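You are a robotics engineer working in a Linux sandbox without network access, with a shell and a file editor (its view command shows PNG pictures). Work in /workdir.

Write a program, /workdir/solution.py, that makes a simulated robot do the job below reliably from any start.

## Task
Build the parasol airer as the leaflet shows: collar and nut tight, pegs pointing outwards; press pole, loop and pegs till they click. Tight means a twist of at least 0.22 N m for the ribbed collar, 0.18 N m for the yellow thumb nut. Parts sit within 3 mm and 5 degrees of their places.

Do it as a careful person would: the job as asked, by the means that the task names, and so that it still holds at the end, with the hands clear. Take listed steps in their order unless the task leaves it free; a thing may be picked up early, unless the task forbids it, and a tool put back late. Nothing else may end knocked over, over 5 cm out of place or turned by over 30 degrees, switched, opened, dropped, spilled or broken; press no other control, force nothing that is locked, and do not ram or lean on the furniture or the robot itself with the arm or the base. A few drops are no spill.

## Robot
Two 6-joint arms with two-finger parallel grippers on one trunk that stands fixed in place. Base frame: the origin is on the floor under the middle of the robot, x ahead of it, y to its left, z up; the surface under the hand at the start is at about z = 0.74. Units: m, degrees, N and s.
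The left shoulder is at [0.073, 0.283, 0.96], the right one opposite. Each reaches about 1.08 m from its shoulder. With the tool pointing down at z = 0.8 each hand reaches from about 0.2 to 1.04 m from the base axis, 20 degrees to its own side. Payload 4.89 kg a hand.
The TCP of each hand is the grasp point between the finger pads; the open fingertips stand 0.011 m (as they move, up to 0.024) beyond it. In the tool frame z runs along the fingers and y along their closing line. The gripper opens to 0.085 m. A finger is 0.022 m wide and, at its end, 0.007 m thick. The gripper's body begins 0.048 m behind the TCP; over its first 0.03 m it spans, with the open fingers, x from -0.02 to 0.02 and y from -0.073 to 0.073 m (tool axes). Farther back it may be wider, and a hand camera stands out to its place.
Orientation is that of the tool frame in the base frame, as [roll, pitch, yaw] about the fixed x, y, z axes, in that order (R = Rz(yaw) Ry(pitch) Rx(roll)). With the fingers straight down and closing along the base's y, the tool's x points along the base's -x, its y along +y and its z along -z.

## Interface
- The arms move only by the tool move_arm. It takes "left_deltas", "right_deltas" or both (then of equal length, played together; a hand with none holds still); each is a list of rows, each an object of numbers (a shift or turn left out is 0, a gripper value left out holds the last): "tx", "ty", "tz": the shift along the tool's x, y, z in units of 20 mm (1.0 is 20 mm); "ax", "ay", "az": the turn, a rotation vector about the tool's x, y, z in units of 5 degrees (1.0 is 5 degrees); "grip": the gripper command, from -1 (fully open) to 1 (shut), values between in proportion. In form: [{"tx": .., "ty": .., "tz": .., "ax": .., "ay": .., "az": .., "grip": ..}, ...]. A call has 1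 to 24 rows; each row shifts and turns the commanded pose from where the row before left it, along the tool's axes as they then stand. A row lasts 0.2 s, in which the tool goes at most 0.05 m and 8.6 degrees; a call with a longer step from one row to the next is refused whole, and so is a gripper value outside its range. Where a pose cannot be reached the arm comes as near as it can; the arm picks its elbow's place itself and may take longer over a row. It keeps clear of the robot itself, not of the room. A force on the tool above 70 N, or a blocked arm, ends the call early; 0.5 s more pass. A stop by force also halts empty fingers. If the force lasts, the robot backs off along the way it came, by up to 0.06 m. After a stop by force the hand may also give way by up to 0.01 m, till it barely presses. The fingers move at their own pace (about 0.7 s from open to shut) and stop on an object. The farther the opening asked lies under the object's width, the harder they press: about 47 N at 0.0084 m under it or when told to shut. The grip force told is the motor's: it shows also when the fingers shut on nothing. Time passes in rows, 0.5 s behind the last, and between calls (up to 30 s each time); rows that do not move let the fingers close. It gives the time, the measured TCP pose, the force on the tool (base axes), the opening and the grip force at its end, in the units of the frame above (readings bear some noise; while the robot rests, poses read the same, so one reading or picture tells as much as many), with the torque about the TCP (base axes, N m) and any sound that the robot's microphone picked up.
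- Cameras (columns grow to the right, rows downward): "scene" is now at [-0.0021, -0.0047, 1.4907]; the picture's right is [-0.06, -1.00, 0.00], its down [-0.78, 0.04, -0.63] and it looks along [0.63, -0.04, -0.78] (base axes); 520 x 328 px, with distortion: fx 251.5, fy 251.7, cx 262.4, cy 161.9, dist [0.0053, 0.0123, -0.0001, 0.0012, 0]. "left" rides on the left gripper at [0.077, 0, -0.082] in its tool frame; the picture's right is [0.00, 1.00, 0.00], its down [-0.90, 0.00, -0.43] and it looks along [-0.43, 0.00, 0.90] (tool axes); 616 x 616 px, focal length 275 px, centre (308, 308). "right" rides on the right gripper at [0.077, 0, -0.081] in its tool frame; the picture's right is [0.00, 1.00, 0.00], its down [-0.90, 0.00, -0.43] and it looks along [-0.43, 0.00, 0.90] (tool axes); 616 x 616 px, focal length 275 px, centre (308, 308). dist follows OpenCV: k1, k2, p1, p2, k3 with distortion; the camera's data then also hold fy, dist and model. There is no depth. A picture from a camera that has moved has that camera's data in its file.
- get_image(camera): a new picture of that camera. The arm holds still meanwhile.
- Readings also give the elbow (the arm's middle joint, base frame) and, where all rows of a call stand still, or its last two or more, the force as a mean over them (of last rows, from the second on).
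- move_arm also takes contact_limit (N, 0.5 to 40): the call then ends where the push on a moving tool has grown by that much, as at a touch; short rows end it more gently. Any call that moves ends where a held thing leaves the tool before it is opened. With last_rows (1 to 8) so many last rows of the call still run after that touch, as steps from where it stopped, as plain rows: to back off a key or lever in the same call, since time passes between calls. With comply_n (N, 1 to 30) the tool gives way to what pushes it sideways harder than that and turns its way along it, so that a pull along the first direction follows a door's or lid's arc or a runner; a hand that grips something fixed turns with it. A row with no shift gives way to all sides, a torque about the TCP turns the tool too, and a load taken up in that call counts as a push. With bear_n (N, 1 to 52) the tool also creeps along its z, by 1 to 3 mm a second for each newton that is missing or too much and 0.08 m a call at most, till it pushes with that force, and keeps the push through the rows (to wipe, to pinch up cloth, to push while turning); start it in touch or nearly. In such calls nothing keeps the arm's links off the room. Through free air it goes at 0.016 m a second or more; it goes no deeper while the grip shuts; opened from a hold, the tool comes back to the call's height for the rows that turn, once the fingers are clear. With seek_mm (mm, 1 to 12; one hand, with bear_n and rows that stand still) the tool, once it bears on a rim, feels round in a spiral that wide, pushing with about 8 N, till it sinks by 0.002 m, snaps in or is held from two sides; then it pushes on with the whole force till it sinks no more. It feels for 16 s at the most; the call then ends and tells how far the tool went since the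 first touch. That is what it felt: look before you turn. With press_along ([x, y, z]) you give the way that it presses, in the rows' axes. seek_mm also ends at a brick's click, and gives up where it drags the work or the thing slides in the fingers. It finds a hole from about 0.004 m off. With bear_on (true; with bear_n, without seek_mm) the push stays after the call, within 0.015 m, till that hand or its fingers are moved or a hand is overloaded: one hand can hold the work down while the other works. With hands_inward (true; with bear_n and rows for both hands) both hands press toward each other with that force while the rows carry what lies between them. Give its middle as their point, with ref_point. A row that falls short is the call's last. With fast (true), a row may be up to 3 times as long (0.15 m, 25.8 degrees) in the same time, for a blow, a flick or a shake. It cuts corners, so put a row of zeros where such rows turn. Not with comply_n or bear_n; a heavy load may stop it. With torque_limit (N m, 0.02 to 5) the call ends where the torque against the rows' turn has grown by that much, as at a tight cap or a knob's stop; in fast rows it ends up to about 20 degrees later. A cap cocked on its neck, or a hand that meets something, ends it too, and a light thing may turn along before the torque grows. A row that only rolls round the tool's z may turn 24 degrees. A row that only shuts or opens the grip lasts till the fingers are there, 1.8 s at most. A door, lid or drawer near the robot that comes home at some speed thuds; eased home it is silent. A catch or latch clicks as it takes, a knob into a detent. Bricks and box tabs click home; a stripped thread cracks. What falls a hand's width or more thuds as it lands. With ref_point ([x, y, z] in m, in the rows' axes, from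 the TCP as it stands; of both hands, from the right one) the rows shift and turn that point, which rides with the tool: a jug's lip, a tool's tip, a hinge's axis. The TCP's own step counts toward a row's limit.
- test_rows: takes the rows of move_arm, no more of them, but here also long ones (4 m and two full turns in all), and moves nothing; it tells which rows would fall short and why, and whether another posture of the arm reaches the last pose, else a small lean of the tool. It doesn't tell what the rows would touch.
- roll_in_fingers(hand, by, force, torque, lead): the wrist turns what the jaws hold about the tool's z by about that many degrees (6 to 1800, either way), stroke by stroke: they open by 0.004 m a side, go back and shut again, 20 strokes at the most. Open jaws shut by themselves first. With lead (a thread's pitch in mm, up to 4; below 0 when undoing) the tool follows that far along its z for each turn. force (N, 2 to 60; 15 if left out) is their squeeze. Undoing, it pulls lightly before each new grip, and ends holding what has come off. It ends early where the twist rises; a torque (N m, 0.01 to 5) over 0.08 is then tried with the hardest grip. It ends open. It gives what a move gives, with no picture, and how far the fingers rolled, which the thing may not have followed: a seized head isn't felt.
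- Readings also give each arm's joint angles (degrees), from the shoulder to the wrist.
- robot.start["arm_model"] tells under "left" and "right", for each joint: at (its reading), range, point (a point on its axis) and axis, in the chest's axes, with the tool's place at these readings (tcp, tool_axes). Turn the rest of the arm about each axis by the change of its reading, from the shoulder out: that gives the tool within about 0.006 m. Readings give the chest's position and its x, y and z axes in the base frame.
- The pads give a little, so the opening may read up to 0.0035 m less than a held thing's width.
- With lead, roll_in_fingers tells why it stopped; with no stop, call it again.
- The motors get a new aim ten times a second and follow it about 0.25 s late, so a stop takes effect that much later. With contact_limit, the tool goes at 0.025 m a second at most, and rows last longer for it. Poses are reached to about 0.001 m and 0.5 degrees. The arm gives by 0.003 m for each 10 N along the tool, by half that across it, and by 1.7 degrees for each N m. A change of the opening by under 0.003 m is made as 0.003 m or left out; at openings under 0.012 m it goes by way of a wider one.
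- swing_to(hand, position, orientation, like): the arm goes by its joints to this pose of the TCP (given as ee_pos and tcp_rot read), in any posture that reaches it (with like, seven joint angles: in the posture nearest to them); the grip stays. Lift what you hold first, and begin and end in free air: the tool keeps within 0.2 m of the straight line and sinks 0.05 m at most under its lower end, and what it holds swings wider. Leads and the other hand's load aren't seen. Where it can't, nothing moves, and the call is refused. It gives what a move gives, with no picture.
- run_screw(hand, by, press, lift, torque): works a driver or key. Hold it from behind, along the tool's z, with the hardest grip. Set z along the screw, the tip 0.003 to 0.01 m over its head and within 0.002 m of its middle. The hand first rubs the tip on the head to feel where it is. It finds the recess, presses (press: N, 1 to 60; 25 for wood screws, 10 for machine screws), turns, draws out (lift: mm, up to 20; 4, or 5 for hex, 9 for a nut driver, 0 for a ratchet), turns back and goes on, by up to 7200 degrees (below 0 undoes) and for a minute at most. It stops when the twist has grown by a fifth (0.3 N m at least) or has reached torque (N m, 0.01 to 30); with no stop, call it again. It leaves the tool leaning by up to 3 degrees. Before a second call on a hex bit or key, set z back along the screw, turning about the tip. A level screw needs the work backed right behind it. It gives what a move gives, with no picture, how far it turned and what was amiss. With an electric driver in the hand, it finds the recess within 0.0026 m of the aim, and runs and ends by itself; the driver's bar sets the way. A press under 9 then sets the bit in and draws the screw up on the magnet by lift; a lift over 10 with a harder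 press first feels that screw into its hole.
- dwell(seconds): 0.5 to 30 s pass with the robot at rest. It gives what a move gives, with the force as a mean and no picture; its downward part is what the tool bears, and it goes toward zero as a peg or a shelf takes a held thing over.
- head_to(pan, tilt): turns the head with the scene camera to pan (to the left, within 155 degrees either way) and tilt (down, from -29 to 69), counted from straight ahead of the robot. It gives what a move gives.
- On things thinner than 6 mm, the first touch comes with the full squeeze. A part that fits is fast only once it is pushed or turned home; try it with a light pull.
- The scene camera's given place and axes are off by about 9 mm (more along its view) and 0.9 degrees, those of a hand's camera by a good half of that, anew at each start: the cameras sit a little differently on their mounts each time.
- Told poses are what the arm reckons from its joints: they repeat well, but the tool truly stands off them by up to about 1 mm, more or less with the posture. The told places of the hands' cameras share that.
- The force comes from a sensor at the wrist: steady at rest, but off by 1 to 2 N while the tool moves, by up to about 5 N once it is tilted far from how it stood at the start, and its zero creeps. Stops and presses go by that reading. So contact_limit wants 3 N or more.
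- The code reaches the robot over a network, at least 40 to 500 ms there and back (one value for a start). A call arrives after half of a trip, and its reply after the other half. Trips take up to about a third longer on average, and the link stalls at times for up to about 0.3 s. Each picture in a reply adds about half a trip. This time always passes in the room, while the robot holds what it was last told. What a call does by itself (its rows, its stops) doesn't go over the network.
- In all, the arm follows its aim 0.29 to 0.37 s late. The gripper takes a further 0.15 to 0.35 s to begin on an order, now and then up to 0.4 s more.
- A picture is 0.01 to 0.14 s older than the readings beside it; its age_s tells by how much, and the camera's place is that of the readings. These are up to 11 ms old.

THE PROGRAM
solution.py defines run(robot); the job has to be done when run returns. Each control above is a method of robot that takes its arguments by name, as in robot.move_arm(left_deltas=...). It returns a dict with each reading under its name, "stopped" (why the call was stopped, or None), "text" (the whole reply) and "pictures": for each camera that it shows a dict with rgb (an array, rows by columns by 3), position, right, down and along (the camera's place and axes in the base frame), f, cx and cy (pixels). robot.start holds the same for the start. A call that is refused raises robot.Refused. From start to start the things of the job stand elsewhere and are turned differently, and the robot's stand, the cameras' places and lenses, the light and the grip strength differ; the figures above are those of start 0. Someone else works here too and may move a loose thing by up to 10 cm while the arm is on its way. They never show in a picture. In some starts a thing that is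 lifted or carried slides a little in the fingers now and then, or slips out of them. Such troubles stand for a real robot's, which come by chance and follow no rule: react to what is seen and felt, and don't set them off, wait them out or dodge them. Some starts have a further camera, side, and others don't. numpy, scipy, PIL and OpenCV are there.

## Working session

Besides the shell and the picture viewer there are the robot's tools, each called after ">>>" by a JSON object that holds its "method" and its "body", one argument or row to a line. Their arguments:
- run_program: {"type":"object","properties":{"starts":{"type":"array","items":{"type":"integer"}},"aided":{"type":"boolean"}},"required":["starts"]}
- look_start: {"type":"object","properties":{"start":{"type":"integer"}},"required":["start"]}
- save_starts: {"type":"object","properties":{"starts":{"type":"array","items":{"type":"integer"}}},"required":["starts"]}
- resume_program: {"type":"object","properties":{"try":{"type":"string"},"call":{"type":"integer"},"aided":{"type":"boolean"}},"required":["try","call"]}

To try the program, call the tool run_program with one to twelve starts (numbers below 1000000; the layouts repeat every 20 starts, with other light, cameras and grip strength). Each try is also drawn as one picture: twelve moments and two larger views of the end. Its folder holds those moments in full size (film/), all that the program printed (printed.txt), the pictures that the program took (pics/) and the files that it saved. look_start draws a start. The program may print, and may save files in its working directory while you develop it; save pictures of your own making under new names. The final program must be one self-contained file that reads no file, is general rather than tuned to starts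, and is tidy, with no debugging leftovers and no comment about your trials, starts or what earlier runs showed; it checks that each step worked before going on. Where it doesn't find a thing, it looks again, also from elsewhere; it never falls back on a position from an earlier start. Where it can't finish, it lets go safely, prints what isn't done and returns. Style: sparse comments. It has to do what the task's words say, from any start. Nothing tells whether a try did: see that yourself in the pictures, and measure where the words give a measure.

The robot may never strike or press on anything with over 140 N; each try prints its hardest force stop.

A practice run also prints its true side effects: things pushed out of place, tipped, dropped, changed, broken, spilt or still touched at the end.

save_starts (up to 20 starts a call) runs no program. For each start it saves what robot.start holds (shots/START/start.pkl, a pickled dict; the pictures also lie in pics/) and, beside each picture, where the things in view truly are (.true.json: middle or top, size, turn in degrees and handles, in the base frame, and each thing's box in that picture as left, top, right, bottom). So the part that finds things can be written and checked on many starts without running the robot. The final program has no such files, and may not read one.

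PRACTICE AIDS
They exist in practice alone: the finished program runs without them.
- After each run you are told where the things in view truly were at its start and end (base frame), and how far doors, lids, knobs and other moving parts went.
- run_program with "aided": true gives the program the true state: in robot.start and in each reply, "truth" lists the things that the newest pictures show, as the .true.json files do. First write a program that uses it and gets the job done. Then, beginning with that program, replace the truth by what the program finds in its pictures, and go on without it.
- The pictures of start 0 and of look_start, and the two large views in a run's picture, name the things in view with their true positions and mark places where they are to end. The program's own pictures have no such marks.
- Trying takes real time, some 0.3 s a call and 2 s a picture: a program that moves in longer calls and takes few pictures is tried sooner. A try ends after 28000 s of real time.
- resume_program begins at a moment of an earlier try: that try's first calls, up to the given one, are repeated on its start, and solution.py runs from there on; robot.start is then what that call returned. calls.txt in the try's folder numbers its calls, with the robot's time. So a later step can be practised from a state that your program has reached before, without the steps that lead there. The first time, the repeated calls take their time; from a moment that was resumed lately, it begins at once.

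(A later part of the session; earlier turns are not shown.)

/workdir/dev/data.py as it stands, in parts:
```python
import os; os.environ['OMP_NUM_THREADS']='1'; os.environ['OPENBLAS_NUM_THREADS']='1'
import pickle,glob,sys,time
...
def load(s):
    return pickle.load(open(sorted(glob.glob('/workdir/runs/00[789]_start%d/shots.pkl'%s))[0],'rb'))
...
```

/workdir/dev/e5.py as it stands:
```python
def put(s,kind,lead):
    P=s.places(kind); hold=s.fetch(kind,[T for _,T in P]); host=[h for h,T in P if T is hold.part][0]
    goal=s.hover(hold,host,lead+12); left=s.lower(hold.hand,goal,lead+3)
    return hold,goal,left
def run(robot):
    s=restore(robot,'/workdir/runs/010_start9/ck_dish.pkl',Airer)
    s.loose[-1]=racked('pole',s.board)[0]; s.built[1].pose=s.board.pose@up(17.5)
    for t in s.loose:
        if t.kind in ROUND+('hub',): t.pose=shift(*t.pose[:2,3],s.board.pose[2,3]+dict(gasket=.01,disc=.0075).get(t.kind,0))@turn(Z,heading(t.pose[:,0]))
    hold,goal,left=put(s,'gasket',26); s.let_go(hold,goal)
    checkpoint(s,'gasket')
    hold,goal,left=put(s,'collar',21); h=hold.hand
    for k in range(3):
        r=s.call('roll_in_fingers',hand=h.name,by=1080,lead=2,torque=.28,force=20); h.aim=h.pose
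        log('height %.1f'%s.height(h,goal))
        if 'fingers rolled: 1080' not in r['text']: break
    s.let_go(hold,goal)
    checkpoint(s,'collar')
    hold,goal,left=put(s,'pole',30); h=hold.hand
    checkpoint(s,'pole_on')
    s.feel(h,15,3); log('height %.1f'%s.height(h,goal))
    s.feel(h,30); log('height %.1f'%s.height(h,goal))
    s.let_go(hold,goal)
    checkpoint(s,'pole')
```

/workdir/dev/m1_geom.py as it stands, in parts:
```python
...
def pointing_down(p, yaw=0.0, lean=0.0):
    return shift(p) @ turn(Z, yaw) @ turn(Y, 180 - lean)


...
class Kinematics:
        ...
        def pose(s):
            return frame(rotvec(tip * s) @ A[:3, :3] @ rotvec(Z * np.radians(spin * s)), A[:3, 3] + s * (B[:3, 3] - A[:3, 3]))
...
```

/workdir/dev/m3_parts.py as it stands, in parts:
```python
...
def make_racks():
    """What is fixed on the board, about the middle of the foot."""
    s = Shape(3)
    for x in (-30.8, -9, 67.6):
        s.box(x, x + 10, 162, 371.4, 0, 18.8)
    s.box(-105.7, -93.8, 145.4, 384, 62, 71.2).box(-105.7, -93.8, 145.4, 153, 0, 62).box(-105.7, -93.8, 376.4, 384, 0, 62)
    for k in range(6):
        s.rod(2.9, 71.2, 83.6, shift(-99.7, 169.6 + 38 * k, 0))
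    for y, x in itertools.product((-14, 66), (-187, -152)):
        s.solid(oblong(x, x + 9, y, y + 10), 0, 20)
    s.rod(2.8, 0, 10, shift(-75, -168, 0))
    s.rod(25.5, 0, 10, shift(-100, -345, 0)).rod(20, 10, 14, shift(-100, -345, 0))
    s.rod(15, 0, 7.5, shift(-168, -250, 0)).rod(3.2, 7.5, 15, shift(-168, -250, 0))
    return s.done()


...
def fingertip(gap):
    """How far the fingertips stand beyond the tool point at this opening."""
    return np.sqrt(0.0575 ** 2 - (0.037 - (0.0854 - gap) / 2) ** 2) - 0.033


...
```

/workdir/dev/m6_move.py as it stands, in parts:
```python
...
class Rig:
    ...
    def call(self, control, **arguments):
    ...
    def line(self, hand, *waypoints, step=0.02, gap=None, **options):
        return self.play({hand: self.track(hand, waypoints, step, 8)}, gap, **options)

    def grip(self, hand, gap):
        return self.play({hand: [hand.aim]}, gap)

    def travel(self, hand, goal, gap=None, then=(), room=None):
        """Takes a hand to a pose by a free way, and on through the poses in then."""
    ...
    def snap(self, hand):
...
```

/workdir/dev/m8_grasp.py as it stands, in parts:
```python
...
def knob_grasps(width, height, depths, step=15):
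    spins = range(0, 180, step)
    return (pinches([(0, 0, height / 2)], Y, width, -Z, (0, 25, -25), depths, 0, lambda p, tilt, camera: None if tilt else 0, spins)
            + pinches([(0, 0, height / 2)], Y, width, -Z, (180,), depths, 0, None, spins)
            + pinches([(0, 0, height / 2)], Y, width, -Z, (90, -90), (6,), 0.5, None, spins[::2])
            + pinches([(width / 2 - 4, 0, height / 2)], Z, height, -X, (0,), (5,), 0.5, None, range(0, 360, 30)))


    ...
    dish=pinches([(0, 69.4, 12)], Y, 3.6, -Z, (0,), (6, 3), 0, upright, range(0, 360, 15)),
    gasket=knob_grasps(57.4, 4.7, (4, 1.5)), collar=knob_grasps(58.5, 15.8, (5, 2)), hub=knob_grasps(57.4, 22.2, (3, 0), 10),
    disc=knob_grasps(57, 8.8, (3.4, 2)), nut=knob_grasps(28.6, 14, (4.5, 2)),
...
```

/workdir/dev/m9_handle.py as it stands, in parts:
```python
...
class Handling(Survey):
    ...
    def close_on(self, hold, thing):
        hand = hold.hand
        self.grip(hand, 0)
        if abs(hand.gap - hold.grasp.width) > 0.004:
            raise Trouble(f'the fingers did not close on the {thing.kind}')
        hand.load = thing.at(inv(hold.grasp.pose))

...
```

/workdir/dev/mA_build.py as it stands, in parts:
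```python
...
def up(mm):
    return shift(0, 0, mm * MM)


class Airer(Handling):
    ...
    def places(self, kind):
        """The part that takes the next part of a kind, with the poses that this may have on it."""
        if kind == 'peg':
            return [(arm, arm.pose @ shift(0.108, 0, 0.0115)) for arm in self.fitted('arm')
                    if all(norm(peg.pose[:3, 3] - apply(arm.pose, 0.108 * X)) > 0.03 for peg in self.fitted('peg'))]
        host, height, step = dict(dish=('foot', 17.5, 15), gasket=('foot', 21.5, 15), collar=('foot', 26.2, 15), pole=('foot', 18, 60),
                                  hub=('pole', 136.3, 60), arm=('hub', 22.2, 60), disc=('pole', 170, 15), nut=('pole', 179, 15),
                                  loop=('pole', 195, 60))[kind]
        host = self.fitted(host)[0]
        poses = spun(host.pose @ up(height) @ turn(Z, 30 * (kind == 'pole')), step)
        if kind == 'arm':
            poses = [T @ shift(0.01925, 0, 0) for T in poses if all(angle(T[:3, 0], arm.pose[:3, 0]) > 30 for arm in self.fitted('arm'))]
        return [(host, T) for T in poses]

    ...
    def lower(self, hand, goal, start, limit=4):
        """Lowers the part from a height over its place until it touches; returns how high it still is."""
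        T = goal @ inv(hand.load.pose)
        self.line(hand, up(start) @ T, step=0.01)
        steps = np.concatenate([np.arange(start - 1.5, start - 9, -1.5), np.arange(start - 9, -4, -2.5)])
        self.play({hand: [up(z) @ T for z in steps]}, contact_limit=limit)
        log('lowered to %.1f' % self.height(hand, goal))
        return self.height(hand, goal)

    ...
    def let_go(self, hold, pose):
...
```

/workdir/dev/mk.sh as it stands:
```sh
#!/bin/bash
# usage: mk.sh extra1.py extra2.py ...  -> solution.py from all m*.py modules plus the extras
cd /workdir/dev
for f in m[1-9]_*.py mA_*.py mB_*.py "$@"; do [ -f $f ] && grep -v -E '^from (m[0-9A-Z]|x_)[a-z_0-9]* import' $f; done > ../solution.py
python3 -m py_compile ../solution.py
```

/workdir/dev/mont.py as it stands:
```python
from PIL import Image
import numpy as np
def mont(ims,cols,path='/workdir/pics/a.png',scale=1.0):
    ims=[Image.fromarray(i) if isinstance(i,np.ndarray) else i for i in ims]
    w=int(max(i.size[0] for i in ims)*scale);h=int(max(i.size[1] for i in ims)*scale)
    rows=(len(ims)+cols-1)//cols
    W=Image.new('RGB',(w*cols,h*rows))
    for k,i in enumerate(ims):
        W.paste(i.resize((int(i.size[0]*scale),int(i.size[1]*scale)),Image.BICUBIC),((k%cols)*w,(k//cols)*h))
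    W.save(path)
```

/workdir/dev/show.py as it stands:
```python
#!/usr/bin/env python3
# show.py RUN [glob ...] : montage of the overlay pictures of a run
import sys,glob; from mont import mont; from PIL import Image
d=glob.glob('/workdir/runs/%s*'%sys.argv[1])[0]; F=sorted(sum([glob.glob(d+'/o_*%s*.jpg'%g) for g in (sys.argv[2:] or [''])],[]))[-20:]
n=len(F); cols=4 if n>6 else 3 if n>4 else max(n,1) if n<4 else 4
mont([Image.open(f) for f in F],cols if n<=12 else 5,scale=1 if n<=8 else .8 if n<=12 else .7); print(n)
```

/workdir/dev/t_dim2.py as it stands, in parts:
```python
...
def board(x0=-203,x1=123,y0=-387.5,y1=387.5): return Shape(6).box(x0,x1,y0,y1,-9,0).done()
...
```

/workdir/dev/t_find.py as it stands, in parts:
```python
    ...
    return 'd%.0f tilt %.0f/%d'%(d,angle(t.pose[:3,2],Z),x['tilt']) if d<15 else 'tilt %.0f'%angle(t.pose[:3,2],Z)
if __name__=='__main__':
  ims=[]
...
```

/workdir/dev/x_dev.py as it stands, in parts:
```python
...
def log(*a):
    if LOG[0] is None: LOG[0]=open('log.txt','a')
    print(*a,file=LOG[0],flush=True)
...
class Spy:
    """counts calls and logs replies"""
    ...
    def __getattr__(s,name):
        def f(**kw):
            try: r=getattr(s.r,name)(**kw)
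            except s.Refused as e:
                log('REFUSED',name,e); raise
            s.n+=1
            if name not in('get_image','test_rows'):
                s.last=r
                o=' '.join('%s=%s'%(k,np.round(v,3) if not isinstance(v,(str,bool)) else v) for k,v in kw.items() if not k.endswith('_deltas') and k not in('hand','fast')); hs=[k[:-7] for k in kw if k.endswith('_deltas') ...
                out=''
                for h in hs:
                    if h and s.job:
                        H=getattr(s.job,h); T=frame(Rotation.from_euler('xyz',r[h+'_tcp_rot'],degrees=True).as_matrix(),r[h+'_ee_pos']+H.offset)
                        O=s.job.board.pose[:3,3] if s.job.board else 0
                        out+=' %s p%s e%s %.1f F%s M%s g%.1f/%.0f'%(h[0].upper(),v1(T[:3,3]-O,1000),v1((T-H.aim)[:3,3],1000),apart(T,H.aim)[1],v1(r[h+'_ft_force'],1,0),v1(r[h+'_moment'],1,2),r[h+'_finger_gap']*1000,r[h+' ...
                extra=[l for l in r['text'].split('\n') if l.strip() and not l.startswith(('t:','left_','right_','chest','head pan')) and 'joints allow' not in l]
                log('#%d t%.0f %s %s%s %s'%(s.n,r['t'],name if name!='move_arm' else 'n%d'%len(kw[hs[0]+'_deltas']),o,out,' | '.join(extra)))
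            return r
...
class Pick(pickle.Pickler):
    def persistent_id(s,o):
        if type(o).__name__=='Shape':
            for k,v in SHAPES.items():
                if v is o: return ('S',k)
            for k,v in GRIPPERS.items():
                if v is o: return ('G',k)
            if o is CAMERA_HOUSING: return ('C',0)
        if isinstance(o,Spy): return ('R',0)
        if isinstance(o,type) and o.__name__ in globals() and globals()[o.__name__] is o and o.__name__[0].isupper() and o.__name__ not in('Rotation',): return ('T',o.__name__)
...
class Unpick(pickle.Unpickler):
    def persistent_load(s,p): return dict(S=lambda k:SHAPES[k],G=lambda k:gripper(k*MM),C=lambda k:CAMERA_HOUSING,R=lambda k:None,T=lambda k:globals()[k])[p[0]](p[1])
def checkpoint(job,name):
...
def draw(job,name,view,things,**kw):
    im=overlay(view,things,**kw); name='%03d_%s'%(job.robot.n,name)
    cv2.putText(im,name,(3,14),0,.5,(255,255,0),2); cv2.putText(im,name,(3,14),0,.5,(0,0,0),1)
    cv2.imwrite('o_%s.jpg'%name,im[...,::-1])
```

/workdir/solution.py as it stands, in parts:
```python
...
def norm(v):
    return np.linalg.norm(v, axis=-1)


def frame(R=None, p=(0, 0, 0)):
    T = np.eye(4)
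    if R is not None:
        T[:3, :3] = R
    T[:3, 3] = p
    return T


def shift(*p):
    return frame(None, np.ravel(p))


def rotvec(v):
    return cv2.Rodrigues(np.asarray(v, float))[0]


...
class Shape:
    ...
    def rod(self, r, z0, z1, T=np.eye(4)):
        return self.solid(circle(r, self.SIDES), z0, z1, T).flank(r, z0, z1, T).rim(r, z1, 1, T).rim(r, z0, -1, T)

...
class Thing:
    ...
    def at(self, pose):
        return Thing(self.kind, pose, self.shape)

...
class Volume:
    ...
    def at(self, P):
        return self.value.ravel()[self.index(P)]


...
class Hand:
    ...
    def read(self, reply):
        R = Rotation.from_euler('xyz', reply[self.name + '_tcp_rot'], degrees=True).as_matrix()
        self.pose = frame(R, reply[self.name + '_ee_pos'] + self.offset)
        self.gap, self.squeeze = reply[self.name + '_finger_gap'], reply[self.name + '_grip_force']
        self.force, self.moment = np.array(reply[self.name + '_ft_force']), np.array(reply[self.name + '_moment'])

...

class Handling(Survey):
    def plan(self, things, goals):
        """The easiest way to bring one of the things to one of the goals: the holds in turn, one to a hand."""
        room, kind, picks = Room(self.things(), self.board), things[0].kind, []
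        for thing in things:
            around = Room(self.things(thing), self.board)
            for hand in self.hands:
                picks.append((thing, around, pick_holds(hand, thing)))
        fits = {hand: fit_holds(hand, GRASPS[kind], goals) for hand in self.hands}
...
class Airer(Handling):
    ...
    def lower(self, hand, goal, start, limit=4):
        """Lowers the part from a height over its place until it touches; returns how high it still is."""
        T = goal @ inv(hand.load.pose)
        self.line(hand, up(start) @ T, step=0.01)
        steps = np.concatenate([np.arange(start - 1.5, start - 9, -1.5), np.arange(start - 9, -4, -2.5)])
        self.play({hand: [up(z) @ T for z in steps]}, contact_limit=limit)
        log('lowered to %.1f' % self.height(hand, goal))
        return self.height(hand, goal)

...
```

```bash
cd /workdir/dev; sed -i "s/T=lambda k:globals()\[k\])/T=lambda k:globals().get(k,Survey))/" x_dev.py
cat > mock.py <<'E'
"""python3 mock.py CHECKPOINT : runs ../solution.py against a kinematic stand-in (fits return their prior)"""
import os,sys; os.environ['OMP_NUM_THREADS']='1'; os.environ['OPENBLAS_NUM_THREADS']='1'
G={'__name__':'sol'}; exec(compile(open('/workdir/solution.py').read(),'solution.py','exec'),G); globals().update({k:v for k,v in G.items() if k!='__name__'})
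class Mock:
    class Refused(Exception): pass
    def __init__(s,job):
        s.job=job; s.T={h.name:shift(-h.offset)@h.pose for h in job.hands}; s.gap={h.name:h.gap for h in job.hands}; s.t=0; s.start=s.reply(); s.rows=0
    def reply(s,text=''):
        r=dict(t=s.t,stopped=None,text=text)
        for h,T in s.T.items(): r.update({h+'_ee_pos':list(T[:3,3]),h+'_tcp_rot':list(Rotation.from_matrix(T[:3,:3]).as_euler('xyz',degrees=True)),h+'_finger_gap':s.gap[h],h+'_grip_force':30,h+'_ft_force':[0,0,0],h+'_moment':[0,0,0]})
        return r
    def move_arm(s,**kw):
        text=''
        for h in s.T:
            rows=kw.get(h+'_deltas',[]); assert len(rows)<=24; k=3 if kw.get('fast') else 1
            if 'contact_limit' in kw and len(rows)>3: rows=rows[:-1]
            for r in rows:
                d=np.array([r.get(k,0) for k in('tx','ty','tz')])*.02; a=np.array([r.get(k,0) for k in('ax','ay','az')])*5
                assert norm(d)<=.05*k and (norm(a)<=8.6*k or (norm(a[:2])<1e-6 and abs(a[2])<=24)),(d,a)
                s.T[h]=s.T[h]@frame(rotvec(np.radians(a)),d); s.t+=.2
                if 'grip' in r: s.gap[h]=(1-r['grip'])/2*.085
        s.t+=.8
        if 'bear_n' in kw: text='sound: a click'
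        return s.reply(text)
    def roll_in_fingers(s,**kw): return s.reply('tight')
    def dwell(s,**kw): return s.reply()
    def get_image(s,camera):
        H=getattr(s.job,camera); C=s.T[camera]@H.told
        return dict(pictures={camera:dict(rgb=np.full((616,616,3),128,np.uint8),f=274.8,cx=308,cy=308,position=C[:3,3],right=C[:3,0],down=C[:3,1],along=C[:3,2])})
def nofit(views,thing,*a,**k):
    t=thing.at(thing.pose); t.support,t.seen=.6,200; return t
def nojudge(views,t,b): t.tint,t.merit=.8,.55; return t
def install(job=None):
    G['fit']=nofit; G['judge']=nojudge; G['draw']=lambda *a,**k:None; G['checkpoint']=lambda *a:None
    real=G['Handling'].close_on
    def close_on(self,hold,thing,*a):
        g=self.grip
        self.grip=lambda hand,gap,**k:g(hand,hold.grasp.width)
        try: return real(self,hold,thing,*a)
        finally: del self.grip
    G['Handling'].close_on=close_on
if __name__=='__main__':
    os.chdir('/tmp'); open('log.txt','w').close(); install()
    def restore(robot,path,cls=None):
        job,n=Unpick(open(path,'rb')).load(); job.__class__=cls; job.robot=Spy(Mock(job),n); job.robot.job=job; return job
    G['restore']=restore
    t=time.time(); G['run'](None); print('mock ok %.0fs'%(time.time()-t))
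E
./mk.sh x_dev.py e5.py; python3 mock.py; grep plan /tmp/log.txt
```

```text
mock ok 39s
plan gasket (-100.0 -343.9 10.0) (-0.0 -0.0 -0.0) right 0.21 o73 (-100.0 -343.9 30.6) (-180.0 -0.0 -135.0) | right 0.82 o67 (0.0 0.0 42.0) (-180.0 0.0 -135.0)
plan collar (-95.0 -253.9 0.0) (0.0 -0.0 -76.8) right 0.11 o75 (-95.0 -253.9 22.4) (-180.0 0.0 -166.8) | right 0.06 o68 (0.0 0.0 48.6) (180.0 0.0 -165.0)
plan pole (-165.0 100.0 20.0) (90.0 -30.0 0.0) left 1.73 o32 (-160.7 11.2 33.1) (-155.3 -42.3 72.8) | left 1.76 o26 (-6.9 11.9 106.8) (180.0 45.0 120.0)
```

```bash
cd /workdir/dev; python3 - <<'E'
s=open('mA_build.py').read()
s=s.replace("gasket=('foot', 21.5, 15)","gasket=('foot', 26, 15)").replace("np.arange(start - 9, -4, -2.5)","np.arange(start - 9, -4 if hand.load.kind != 'gasket' else 0, -2.5)")
open('mA_build.py','w').write(s)
s=open('e5.py').read()
s=s.replace("put(s,'gasket',26); s.let_go(hold,goal)","put(s,'gasket',22); s.let_go(hold,goal@up(-4.5))")
open('e5.py','w').write(s)
s=open('m8_grasp.py').read()
s=s.replace("knob_grasps(57.4, 4.7, (4, 1.5))","knob_grasps(57.4, 4.7, (5, 1.5))")
open('m8_grasp.py','w').write(s)
s=open('m9_handle.py').read()
s=s.replace("self.grip(hand, 0)\n        if abs(hand.gap - hold.grasp.width) > 0.004","self.grip(hand, hold.grasp.width - 0.006 if thing.kind == 'gasket' else 0)\n        if abs(hand.gap - hold.grasp.width) > 0.005")
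open('m9_handle.py','w').write(s)
E
./mk.sh x_dev.py e5.py; python3 mock.py; grep plan /tmp/log.txt | head -1
```

```text
mock ok 17s
plan gasket (-100.0 -343.9 10.0) (-0.0 -0.0 -0.0) right 0.21 o73 (-100.0 -343.9 30.6) (-180.0 -0.0 -135.0) | right 0.15 o67 (-0.0 0.0 46.5) (-180.0 0.0 -135.0)
```

>>> {"method": "resume_program", "body": {
  "try": "010_start9",
  "call": 31
}}

```text
start 9: the program crashed; ended at 57 s after 6 calls; force stops 0; side effects: none; picture: runs/012_start9/film.png
truly, at the start (base frame, m): drip dish middle [0.62, -0.285, 0.758], turned -90.0 degrees; dish gasket middle [0.485, -0.335, 0.761], turned -90.0 degrees; slotted hub middle [0.509, -0.114, 0.76], turned -72.0 degrees; airer arm middle [0.625, 0.372, 0.77], turned 0.0 degrees; airer arm middle [0.625, 0.335, 0.77], turned 0.0 degrees; airer arm middle [0.422, 0.261, 0.755], turned 105.0 degrees; airer arm middle [0.625, 0.261, 0.77], turned 0.0 degrees; airer arm middle [0.625, 0.224, 0.77], turned 0.0 degrees; airer arm middle [0.666, 0.145, 0.756], turned 165.0 degrees; clamp disc middle [0.417, -0.24, 0.761], turned -90.0 degrees; ribbed collar middle [0.49, -0.245, 0.757], turned -90.0 degrees; six-sided pole middle [0.42, 0.007, 0.769], turned 97.0 degrees; clip-on peg middle [0.521, 0.229, 0.756], turned 164.0 degrees; clip-on peg middle [0.488, 0.362, 0.756], turned 67.0 degrees; clip-on peg middle [0.477, 0.298, 0.795], turned -180.0 degrees; clip-on peg middle [0.477, 0.26, 0.795], turned -180.0 degrees
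truly, at the end (base frame, m): drip dish middle [0.584, 0.009, 0.776], turned -90.0 degrees; dish gasket middle [0.485, -0.335, 0.761], turned -91.0 degrees; slotted hub middle [0.509, -0.114, 0.76], turned -72.0 degrees; airer arm middle [0.625, 0.372, 0.77], turned 0.0 degrees; airer arm middle [0.625, 0.335, 0.77], turned 0.0 degrees; airer arm middle [0.422, 0.261, 0.755], turned 105.0 degrees; airer arm middle [0.625, 0.261, 0.77], turned 0.0 degrees; airer arm middle [0.625, 0.224, 0.77], turned 0.0 degrees; airer arm middle [0.666, 0.145, 0.756], turned 165.0 degrees; clamp disc middle [0.417, -0.24, 0.761], turned -90.0 degrees; ribbed collar middle [0.49, -0.245, 0.757], turned -90.0 degrees; six-sided pole middle [0.42, 0.007, 0.769], turned 97.0 degrees; clip-on peg middle [0.521, 0.229, 0.756], turned 164.0 degrees; clip-on peg middle [0.488, 0.362, 0.756], turned 67.0 degrees; clip-on peg middle [0.477, 0.298, 0.795], turned -180.0 degrees; clip-on peg middle [0.477, 0.26, 0.795], turned -180.0 degrees
Traceback (most recent call last):
  File "solution.py", line 1633, in run
    hold,goal,left=put(s,'gasket',22); s.let_go(hold,goal@up(-4.5))
                   ~~~^^^^^^^^^^^^^^^
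  File "solution.py", line 1625, in put
    P=s.places(kind); hold=s.fetch(kind,[T for _,T in P]); host=[h for h,T in P if T is hold.part][0]
                           ~~~~~~~^^^^^^^^^^^^^^^^^^^^^^^
  File "solution.py", line 1470, in fetch
    self.pick(holds[0], thing)
    ~~~~~~~~~^^^^^^^^^^^^^^^^^
  File "solution.py", line 1439, in pick
    self.line(hand, shift(0, 0, 0.03) @ hand.aim, step=0.012)
    ~~~~~~~~~^^^^^^^^^^^^^^^^^^^^^^^^^^^^^^^^^^^^^^^^^^^^^^^^
  File "solution.py", line 1123, in line
    return self.play({hand: self.track(hand, waypoints, step, 8)}, gap, **options)
           ~~~~~~~~~^^^^^^^^^^^^^^^^^^^^^^^^^^^^^^^^^^^^^^^^^^^^^^^^^^^^^^^^^^^^^^
  File "solution.py", line 1105, in play
    reply = self.call('move_arm', **rows, **options)
  File "solution.py", line 1092, in call
    raise Trouble('the part slipped out of the fingers')
<run_path>.Trouble: the part slipped out of the fingers
```

```bash
cd /workdir; cat runs/012_start9/log.txt
```

```text
plan gasket (-100.0 -343.9 10.0) (-0.0 -0.0 -0.0) right 0.21 o73 (-100.0 -343.9 30.6) (-180.0 -0.0 -135.0) | right 0.15 o67 (-0.0 0.0 46.5) (-180.0 0.0 -135.0)
#32 t49 n4  L p(-100.3 420.5 270.0) e(-0.5 0.5 0.0) 0.2 F(-0 -0 0) M(0.06 -0.06 0.00) g85.1/0 
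#33 t52 n7  R p(-100.1 -344.3 80.7) e(0.0 -0.4 0.1) 0.2 F(1 1 0) M(-0.09 0.16 -0.01) g73.6/0 
pre gasket (0.5 0.2 0.0) (-0.9 -0.2 0.0) 0.48 0.96 165
#35 t54 n7  R p(-100.1 -344.2 31.0) e(-0.5 -0.6 0.4) 0.3 F(0 0 -0) M(-0.05 0.00 0.00) g73.6/0 
#36 t56 n1  R p(-100.3 -344.3 30.3) e(-0.7 -0.7 -0.3) 0.3 F(0 1 2) M(-0.09 0.14 0.01) g57.5/21 
#37 t57 n5  R p(-100.4 -343.9 55.5) e(-0.8 -0.3 -5.1) 0.2 F(1 -0 -0) M(0.06 0.11 -0.01) g50.8/0 stopped in row 4 (right hand): the held thing left the tool; the commanded pose is now the measured one
```

```bash
cd /workdir/dev; cat >> x_dev.py <<'E'
def guarded(f):
    def run(robot):
        try: f(robot)
        except Exception as e:
            log(traceback.format_exc()[-900:]); print('EXC',repr(e)[:100])
    return run
E
cp e5.py e6.py; cat > e5.py <<'E'
@guarded
def run(robot):
    s=restore(robot,'/workdir/runs/010_start9/ck_dish.pkl',Airer); R=s.right
    g=[t for t in s.loose if t.kind=='gasket'][0]; g.pose=shift(*g.pose[:2,3],s.board.pose[2,3]+.01)
    for k,(tip,ask) in enumerate(((-.002,.0515),(-.004,0))):
        T=g.pose@pointing_down((0,0,tip+fingertip(.0574)),0)
        s.travel(R,up(40)@T,.072); s.line(R,T); s.grip(R,ask); s.call('dwell',seconds=1)
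        draw(s,'grip',s.snap(R),[g],box=(308,330,150))
        try:
            for z in (2,4,6,10,20,40):
                s.line(R,up(z)@T)
                if z in(6,40): draw(s,'z%d'%z,s.snap(R),[],box=(308,330,150))
            s.line(R,up(1)@T,step=.005)
        except Trouble as e: log(e); draw(s,'lost',s.snap(R),[],box=(308,330,150))
        s.grip(R,.072)
E
./mk.sh x_dev.py e5.py
```

```text
(no output)
```

>>> {"method": "resume_program", "body": {
  "try": "010_start9",
  "call": 31
}}

```text
start 9: the program ran to its end; ended at 72 s after 27 calls; force stops 0; side effects: none; picture: runs/013_start9/film.png
truly, at the start (base frame, m): drip dish middle [0.62, -0.285, 0.758], turned -90.0 degrees; dish gasket middle [0.485, -0.335, 0.761], turned -90.0 degrees; slotted hub middle [0.509, -0.114, 0.76], turned -72.0 degrees; airer arm middle [0.625, 0.372, 0.77], turned 0.0 degrees; airer arm middle [0.625, 0.335, 0.77], turned 0.0 degrees; airer arm middle [0.422, 0.261, 0.755], turned 105.0 degrees; airer arm middle [0.625, 0.261, 0.77], turned 0.0 degrees; airer arm middle [0.625, 0.224, 0.77], turned 0.0 degrees; airer arm middle [0.666, 0.145, 0.756], turned 165.0 degrees; clamp disc middle [0.417, -0.24, 0.761], turned -90.0 degrees; ribbed collar middle [0.49, -0.245, 0.757], turned -90.0 degrees; six-sided pole middle [0.42, 0.007, 0.769], turned 97.0 degrees; clip-on peg middle [0.521, 0.229, 0.756], turned 164.0 degrees; clip-on peg middle [0.488, 0.362, 0.756], turned 67.0 degrees; clip-on peg middle [0.477, 0.298, 0.795], turned -180.0 degrees; clip-on peg middle [0.477, 0.26, 0.795], turned -180.0 degrees
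truly, at the end (base frame, m): drip dish middle [0.585, 0.008, 0.776], turned -90.0 degrees; dish gasket middle [0.485, -0.335, 0.761], turned -83.0 degrees; slotted hub middle [0.51, -0.117, 0.76], turned -72.0 degrees; airer arm middle [0.625, 0.371, 0.77], turned 0.0 degrees; airer arm middle [0.625, 0.335, 0.77], turned 0.0 degrees; airer arm middle [0.422, 0.259, 0.755], turned 105.0 degrees; airer arm middle [0.625, 0.261, 0.77], turned 1.0 degrees; airer arm middle [0.625, 0.224, 0.77], turned 0.0 degrees; airer arm middle [0.665, 0.144, 0.756], turned 164.0 degrees; clamp disc middle [0.417, -0.24, 0.761], turned -90.0 degrees; ribbed collar middle [0.491, -0.247, 0.757], turned -90.0 degrees; six-sided pole middle [0.42, 0.007, 0.769], turned 97.0 degrees; clip-on peg middle [0.521, 0.227, 0.756], turned 164.0 degrees; clip-on peg middle [0.488, 0.362, 0.756], turned 66.0 degrees; clip-on peg middle [0.477, 0.298, 0.795], turned -178.0 degrees; clip-on peg middle [0.477, 0.26, 0.795], turned -177.0 degrees
```

```bash
cd /workdir; cat runs/013_start9/log.txt; dev/show.py 013
```

```text
#32 t40 n7  R p(-100.3 -344.1 67.3) e(-0.2 -0.2 -0.4) 0.2 F(1 0 0) M(-0.07 0.10 -0.01) g72.5/0 
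#33 t42 n5  R p(-100.9 -343.7 28.0) e(-0.8 0.2 0.3) 0.2 F(0 0 0) M(-0.03 0.02 -0.01) g72.5/0 
#34 t43 n1  R p(-101.0 -343.7 28.3) e(-0.9 0.2 0.6) 0.2 F(-0 0 0) M(-0.04 0.03 0.00) g58.0/20 
#35 t45 dwell seconds=1 
#37 t46 n1  R p(-100.8 -343.8 29.4) e(-0.7 0.1 -0.3) 0.2 F(1 0 -0) M(-0.02 0.08 -0.01) g58.0/20 
#38 t47 n1  R p(-100.8 -343.8 31.4) e(-0.7 0.1 -0.3) 0.2 F(1 -0 -2) M(0.10 0.03 -0.03) g53.1/5 
#39 t48 n1  R p(-100.8 -343.8 31.9) e(-0.7 0.1 -1.8) 0.2 F(1 -0 -5) M(0.09 0.02 -0.04) g53.1/5 
#41 t49 n2  R p(-100.6 -343.8 35.6) e(-0.5 0.1 -2.1) 0.2 F(0 -0 0) M(0.05 0.06 -0.02) g52.0/1 stopped in row 1 (right hand): the held thing left the tool; the commanded pose is now the measured one
the part slipped out of the fingers
#43 t51 n1  R p(-100.6 -343.8 35.6) e(-0.5 0.1 -2.1) 0.2 F(0 -0 0) M(0.06 0.02 -0.02) g71.5/0 
#44 t52 n2  R p(-100.6 -343.8 63.7) e(-0.5 0.1 -2.0) 0.2 F(1 0 -1) M(-0.02 0.12 -0.02) g71.5/0 
#45 t54 n5  R p(-100.5 -343.9 24.0) e(-0.4 -0.0 -1.7) 0.2 F(0 -0 0) M(0.02 0.04 0.00) g71.5/0 
#46 t56 n1  R p(-100.6 -343.9 24.2) e(-0.5 -0.0 -1.5) 0.2 F(0 -0 0) M(0.03 0.08 0.00) g58.0/37 
#47 t58 dwell seconds=1 
#49 t59 n1  R p(-100.7 -343.9 25.8) e(-0.6 -0.0 -1.9) 0.2 F(1 -0 -2) M(0.01 0.09 0.01) g55.7/24 
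#50 t61 n1  R p(-100.8 -343.7 27.3) e(-0.7 0.2 -2.4) 0.5 F(0 1 0) M(-0.07 0.11 0.19) g49.9/37 
#51 t62 n1  R p(-100.8 -343.8 27.4) e(-0.7 0.1 -4.3) 0.3 F(0 0 -5) M(-0.37 0.06 -0.25) g49.9/37 
#53 t63 n2  R p(-100.3 -344.0 31.8) e(-0.2 -0.1 -3.9) 0.3 F(-1 2 -19) M(-0.45 0.10 0.18) g49.9/36 
#54 t65 n3  R p(-99.2 -343.3 47.1) e(0.9 0.6 1.4) 0.8 F(1 7 -19) M(-0.51 0.10 0.01) g49.9/37 
#55 t66 n4  R p(-99.4 -342.1 68.3) e(0.7 1.8 2.6) 0.7 F(3 10 -21) M(-0.44 0.04 0.02) g49.9/37 
#57 t69 n11  R p(-100.0 -343.6 38.9) e(0.1 0.3 12.2) 0.2 F(-6 0 28) M(0.02 0.27 0.02) g28.3/34 
#58 t72 n1  R p(-100.2 -343.5 38.9) e(-0.2 0.1 0.0) 0.0 F(0 -0 0) M(0.04 0.05 0.01) g72.5/0 
6
```

View /workdir/pics/a.png

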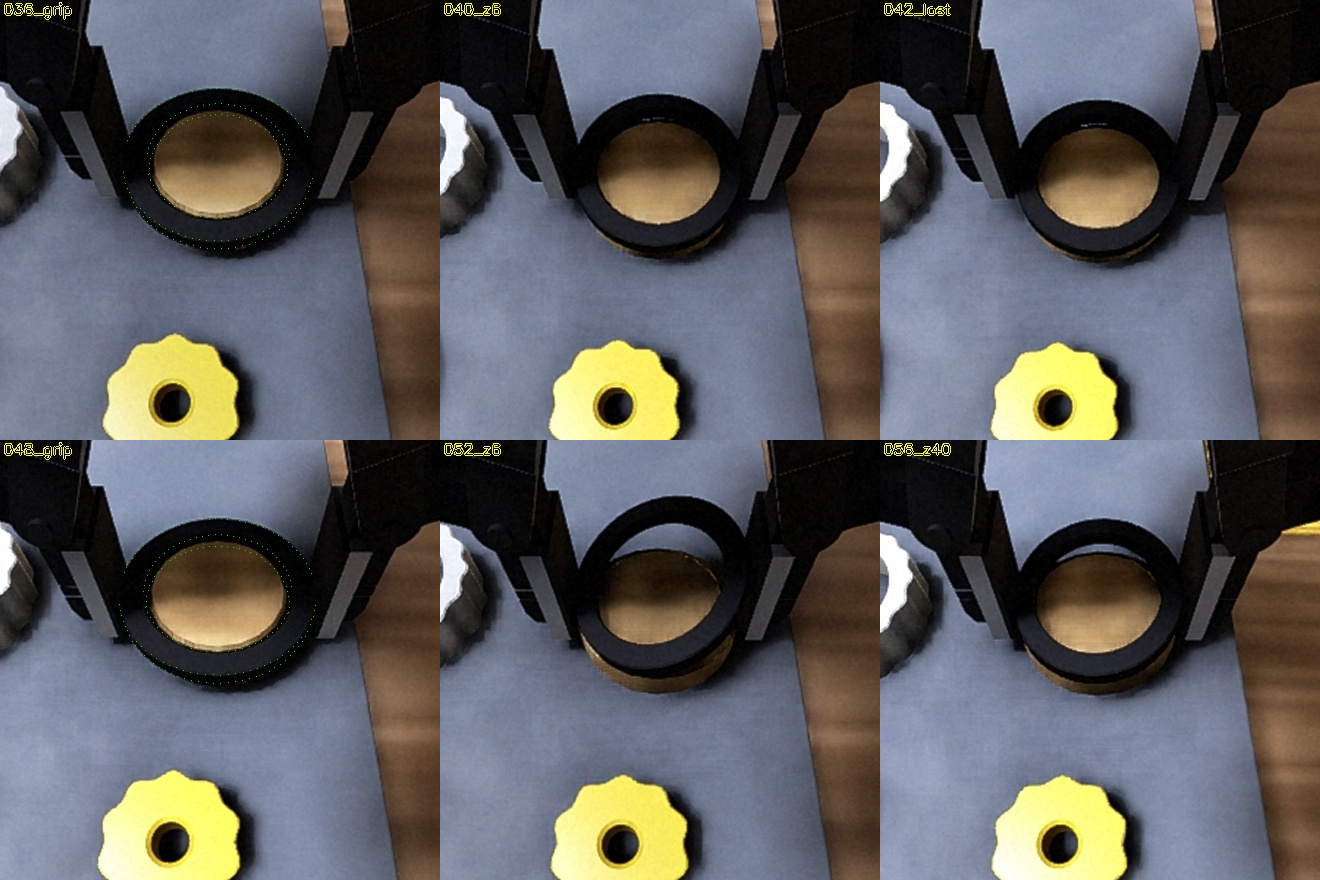

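```bash
cd /workdir; ls runs/013_start9/pics/*.png; python3 - <<'E'
import sys; sys.path.insert(0,'dev')
from mont import mont; from PIL import Image; import glob, numpy as np
F=sorted(glob.glob('runs/013_start9/pics/*_right.png'))[-6:]
ims=[]
for f in [F[0],F[1],F[2],F[4]]:
    a=np.array(Image.open(f).rotate(180).crop((228,215,388,355)).resize((720,630),Image.BICUBIC)).astype(float)
    ims.append(np.uint8(255*(a/255)**.5))
mont(ims,2)
E
```

```text
runs/013_start9/pics/041_right.png
runs/013_start9/pics/047_right.png
runs/013_start9/pics/051_right.png
runs/013_start9/pics/054_right.png
runs/013_start9/pics/061_right.png
runs/013_start9/pics/066_right.png
runs/013_start9/pics/071_right.png
```

View /workdir/pics/a.png

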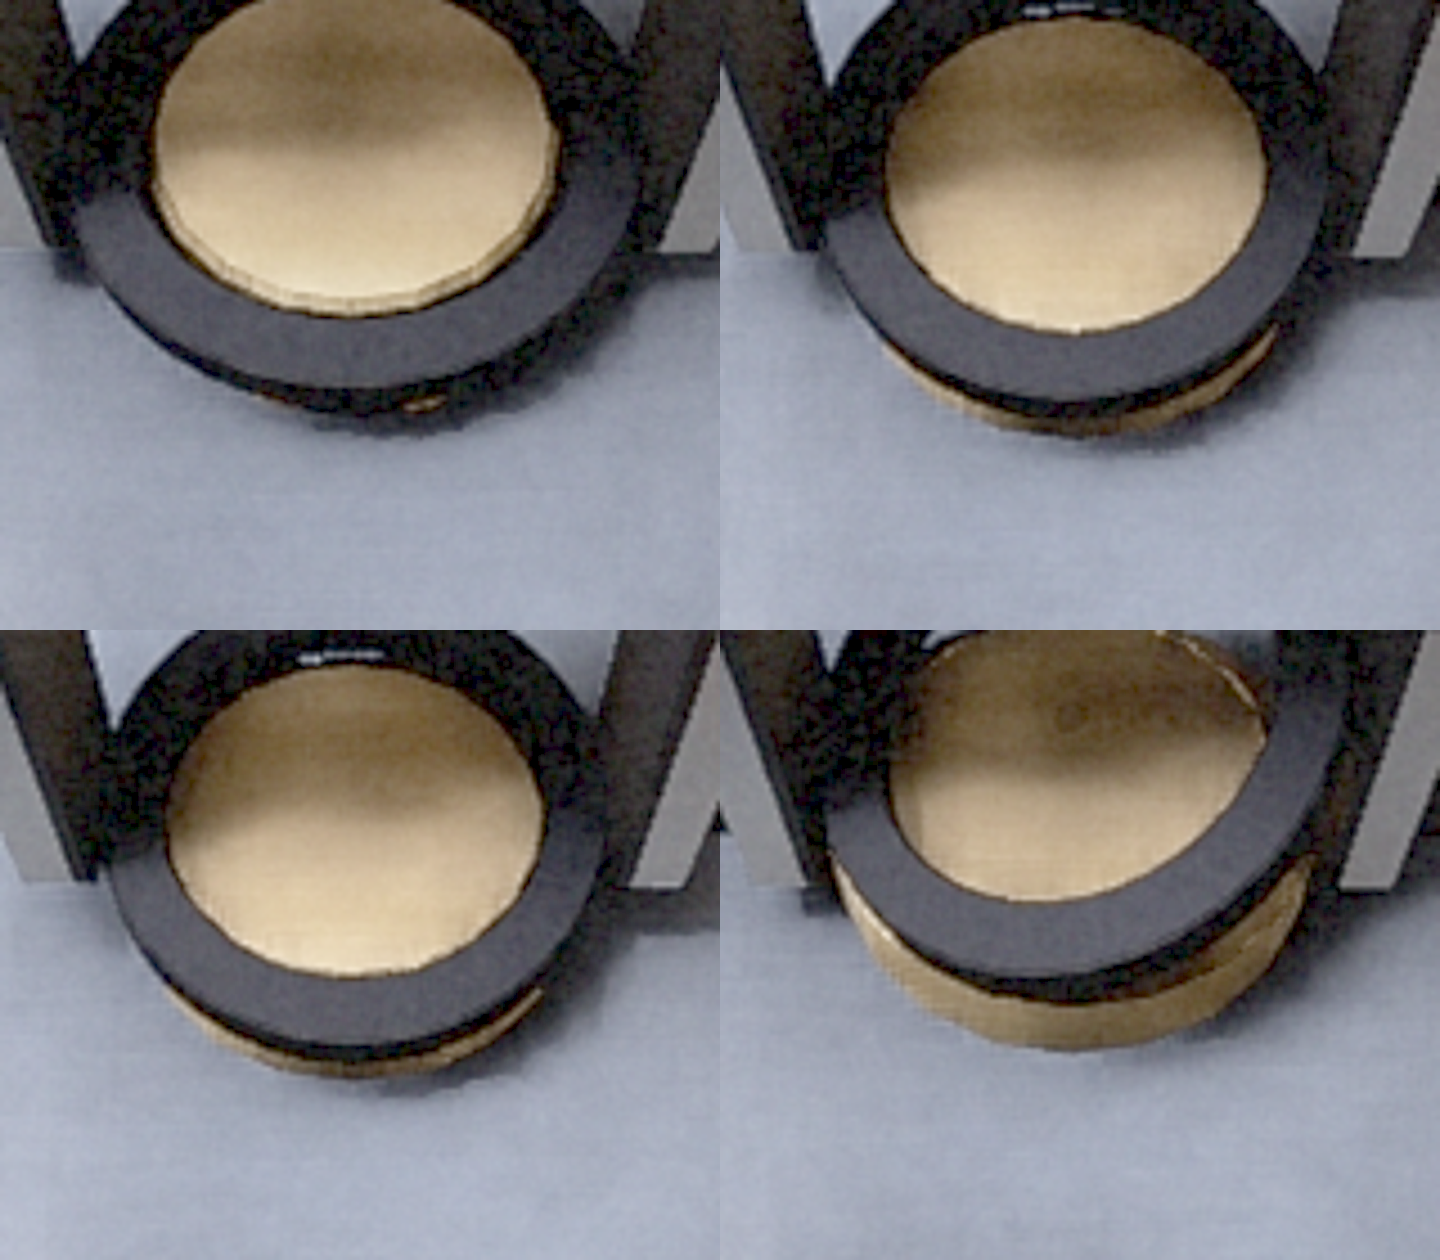

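```bash
cd /workdir/dev; python3 - <<'E'
s=open('m9_handle.py').read()
s=s.replace("hold.grasp.width - 0.006 if thing.kind == 'gasket'","0.056 if thing.kind == 'gasket'")
open('m9_handle.py','w').write(s)
s=open('m8_grasp.py').read()
s=s.replace("knob_grasps(57.4, 4.7, (5, 1.5))","knob_grasps(57.4, 4.7, (4.5,))")
open('m8_grasp.py','w').write(s)
s=open('m3_parts.py').read()
s=s.replace("s.rod(25.5, 0, 10,","s.rod(25, 0, 10,")
open('m3_parts.py','w').write(s)
s=open('e6.py').read()
s=s.replace("def run","@guarded\ndef run")
open('e5.py','w').write(s)
E
./mk.sh x_dev.py e5.py; python3 mock.py; grep plan /tmp/log.txt | head -1
```

```text
mock ok 12s
plan gasket (-100.0 -343.9 10.0) (-0.0 -0.0 -0.0) right 0.05 o73 (-100.0 -343.9 27.6) (-180.0 -0.0 -165.0) | right 0.22 o67 (-0.0 0.0 43.5) (-180.0 0.0 -165.0)
```

>>> {"method": "resume_program", "body": {
  "try": "010_start9",
  "call": 31
}}

```text
start 9: the program ran to its end; ended at 197 s after 41 calls; force stops 0; side effects: none; picture: runs/014_start9/film.png
truly, at the start (base frame, m): drip dish middle [0.62, -0.285, 0.758], turned -90.0 degrees; dish gasket middle [0.485, -0.335, 0.761], turned -90.0 degrees; slotted hub middle [0.509, -0.114, 0.76], turned -72.0 degrees; airer arm middle [0.625, 0.372, 0.77], turned 0.0 degrees; airer arm middle [0.625, 0.335, 0.77], turned 0.0 degrees; airer arm middle [0.422, 0.261, 0.755], turned 105.0 degrees; airer arm middle [0.625, 0.261, 0.77], turned 0.0 degrees; airer arm middle [0.625, 0.224, 0.77], turned 0.0 degrees; airer arm middle [0.666, 0.145, 0.756], turned 165.0 degrees; clamp disc middle [0.417, -0.24, 0.761], turned -90.0 degrees; ribbed collar middle [0.49, -0.245, 0.757], turned -90.0 degrees; six-sided pole middle [0.42, 0.007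, 0.769], turned 97.0 degrees; clip-on peg middle [0.521, 0.229, 0.756], turned 164.0 degrees; clip-on peg middle [0.488, 0.362, 0.756], turned 67.0 degrees; clip-on peg middle [0.477, 0.298, 0.795], turned -180.0 degrees; clip-on peg middle [0.477, 0.26, 0.795], turned -180.0 degrees
truly, at the end (base frame, m): drip dish middle [0.584, 0.009, 0.776], turned -90.0 degrees; dish gasket middle [0.585, 0.009, 0.795], turned -92.0 degrees; slotted hub middle [0.509, -0.114, 0.76], turned -72.0 degrees; airer arm middle [0.422, 0.261, 0.755], turned 105.0 degrees; airer arm middle [0.625, 0.224, 0.77], turned 0.0 degrees; airer arm middle [0.665, 0.145, 0.756], turned 165.0 degrees; clamp disc middle [0.417, -0.24, 0.761], turned -90.0 degrees; ribbed collar middle [0.585, 0.008, 0.805], turned -48.0 degrees; six-sided pole middle [0.585, 0.01, 0.87], turned -31.0 degrees; clip-on peg middle [0.521, 0.229, 0.756], turned 164.0 degrees; clip-on peg middle [0.488, 0.362, 0.756], turned 67.0 degrees; clip-on peg middle [0.477, 0.298, 0.795], turned -180.0 degrees; clip-on peg middle [0.477, 0.26, 0.795], turned -180.0 degrees; clip-on peg middle [0.477, 0.222, 0.795], turned -180.0 degrees; clip-on peg middle [0.378, 0.198, 0.754], turned 151.0 degrees; yellow thumb nut middle [0.415, -0.325, 0.756], turned -90.0 degrees
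```

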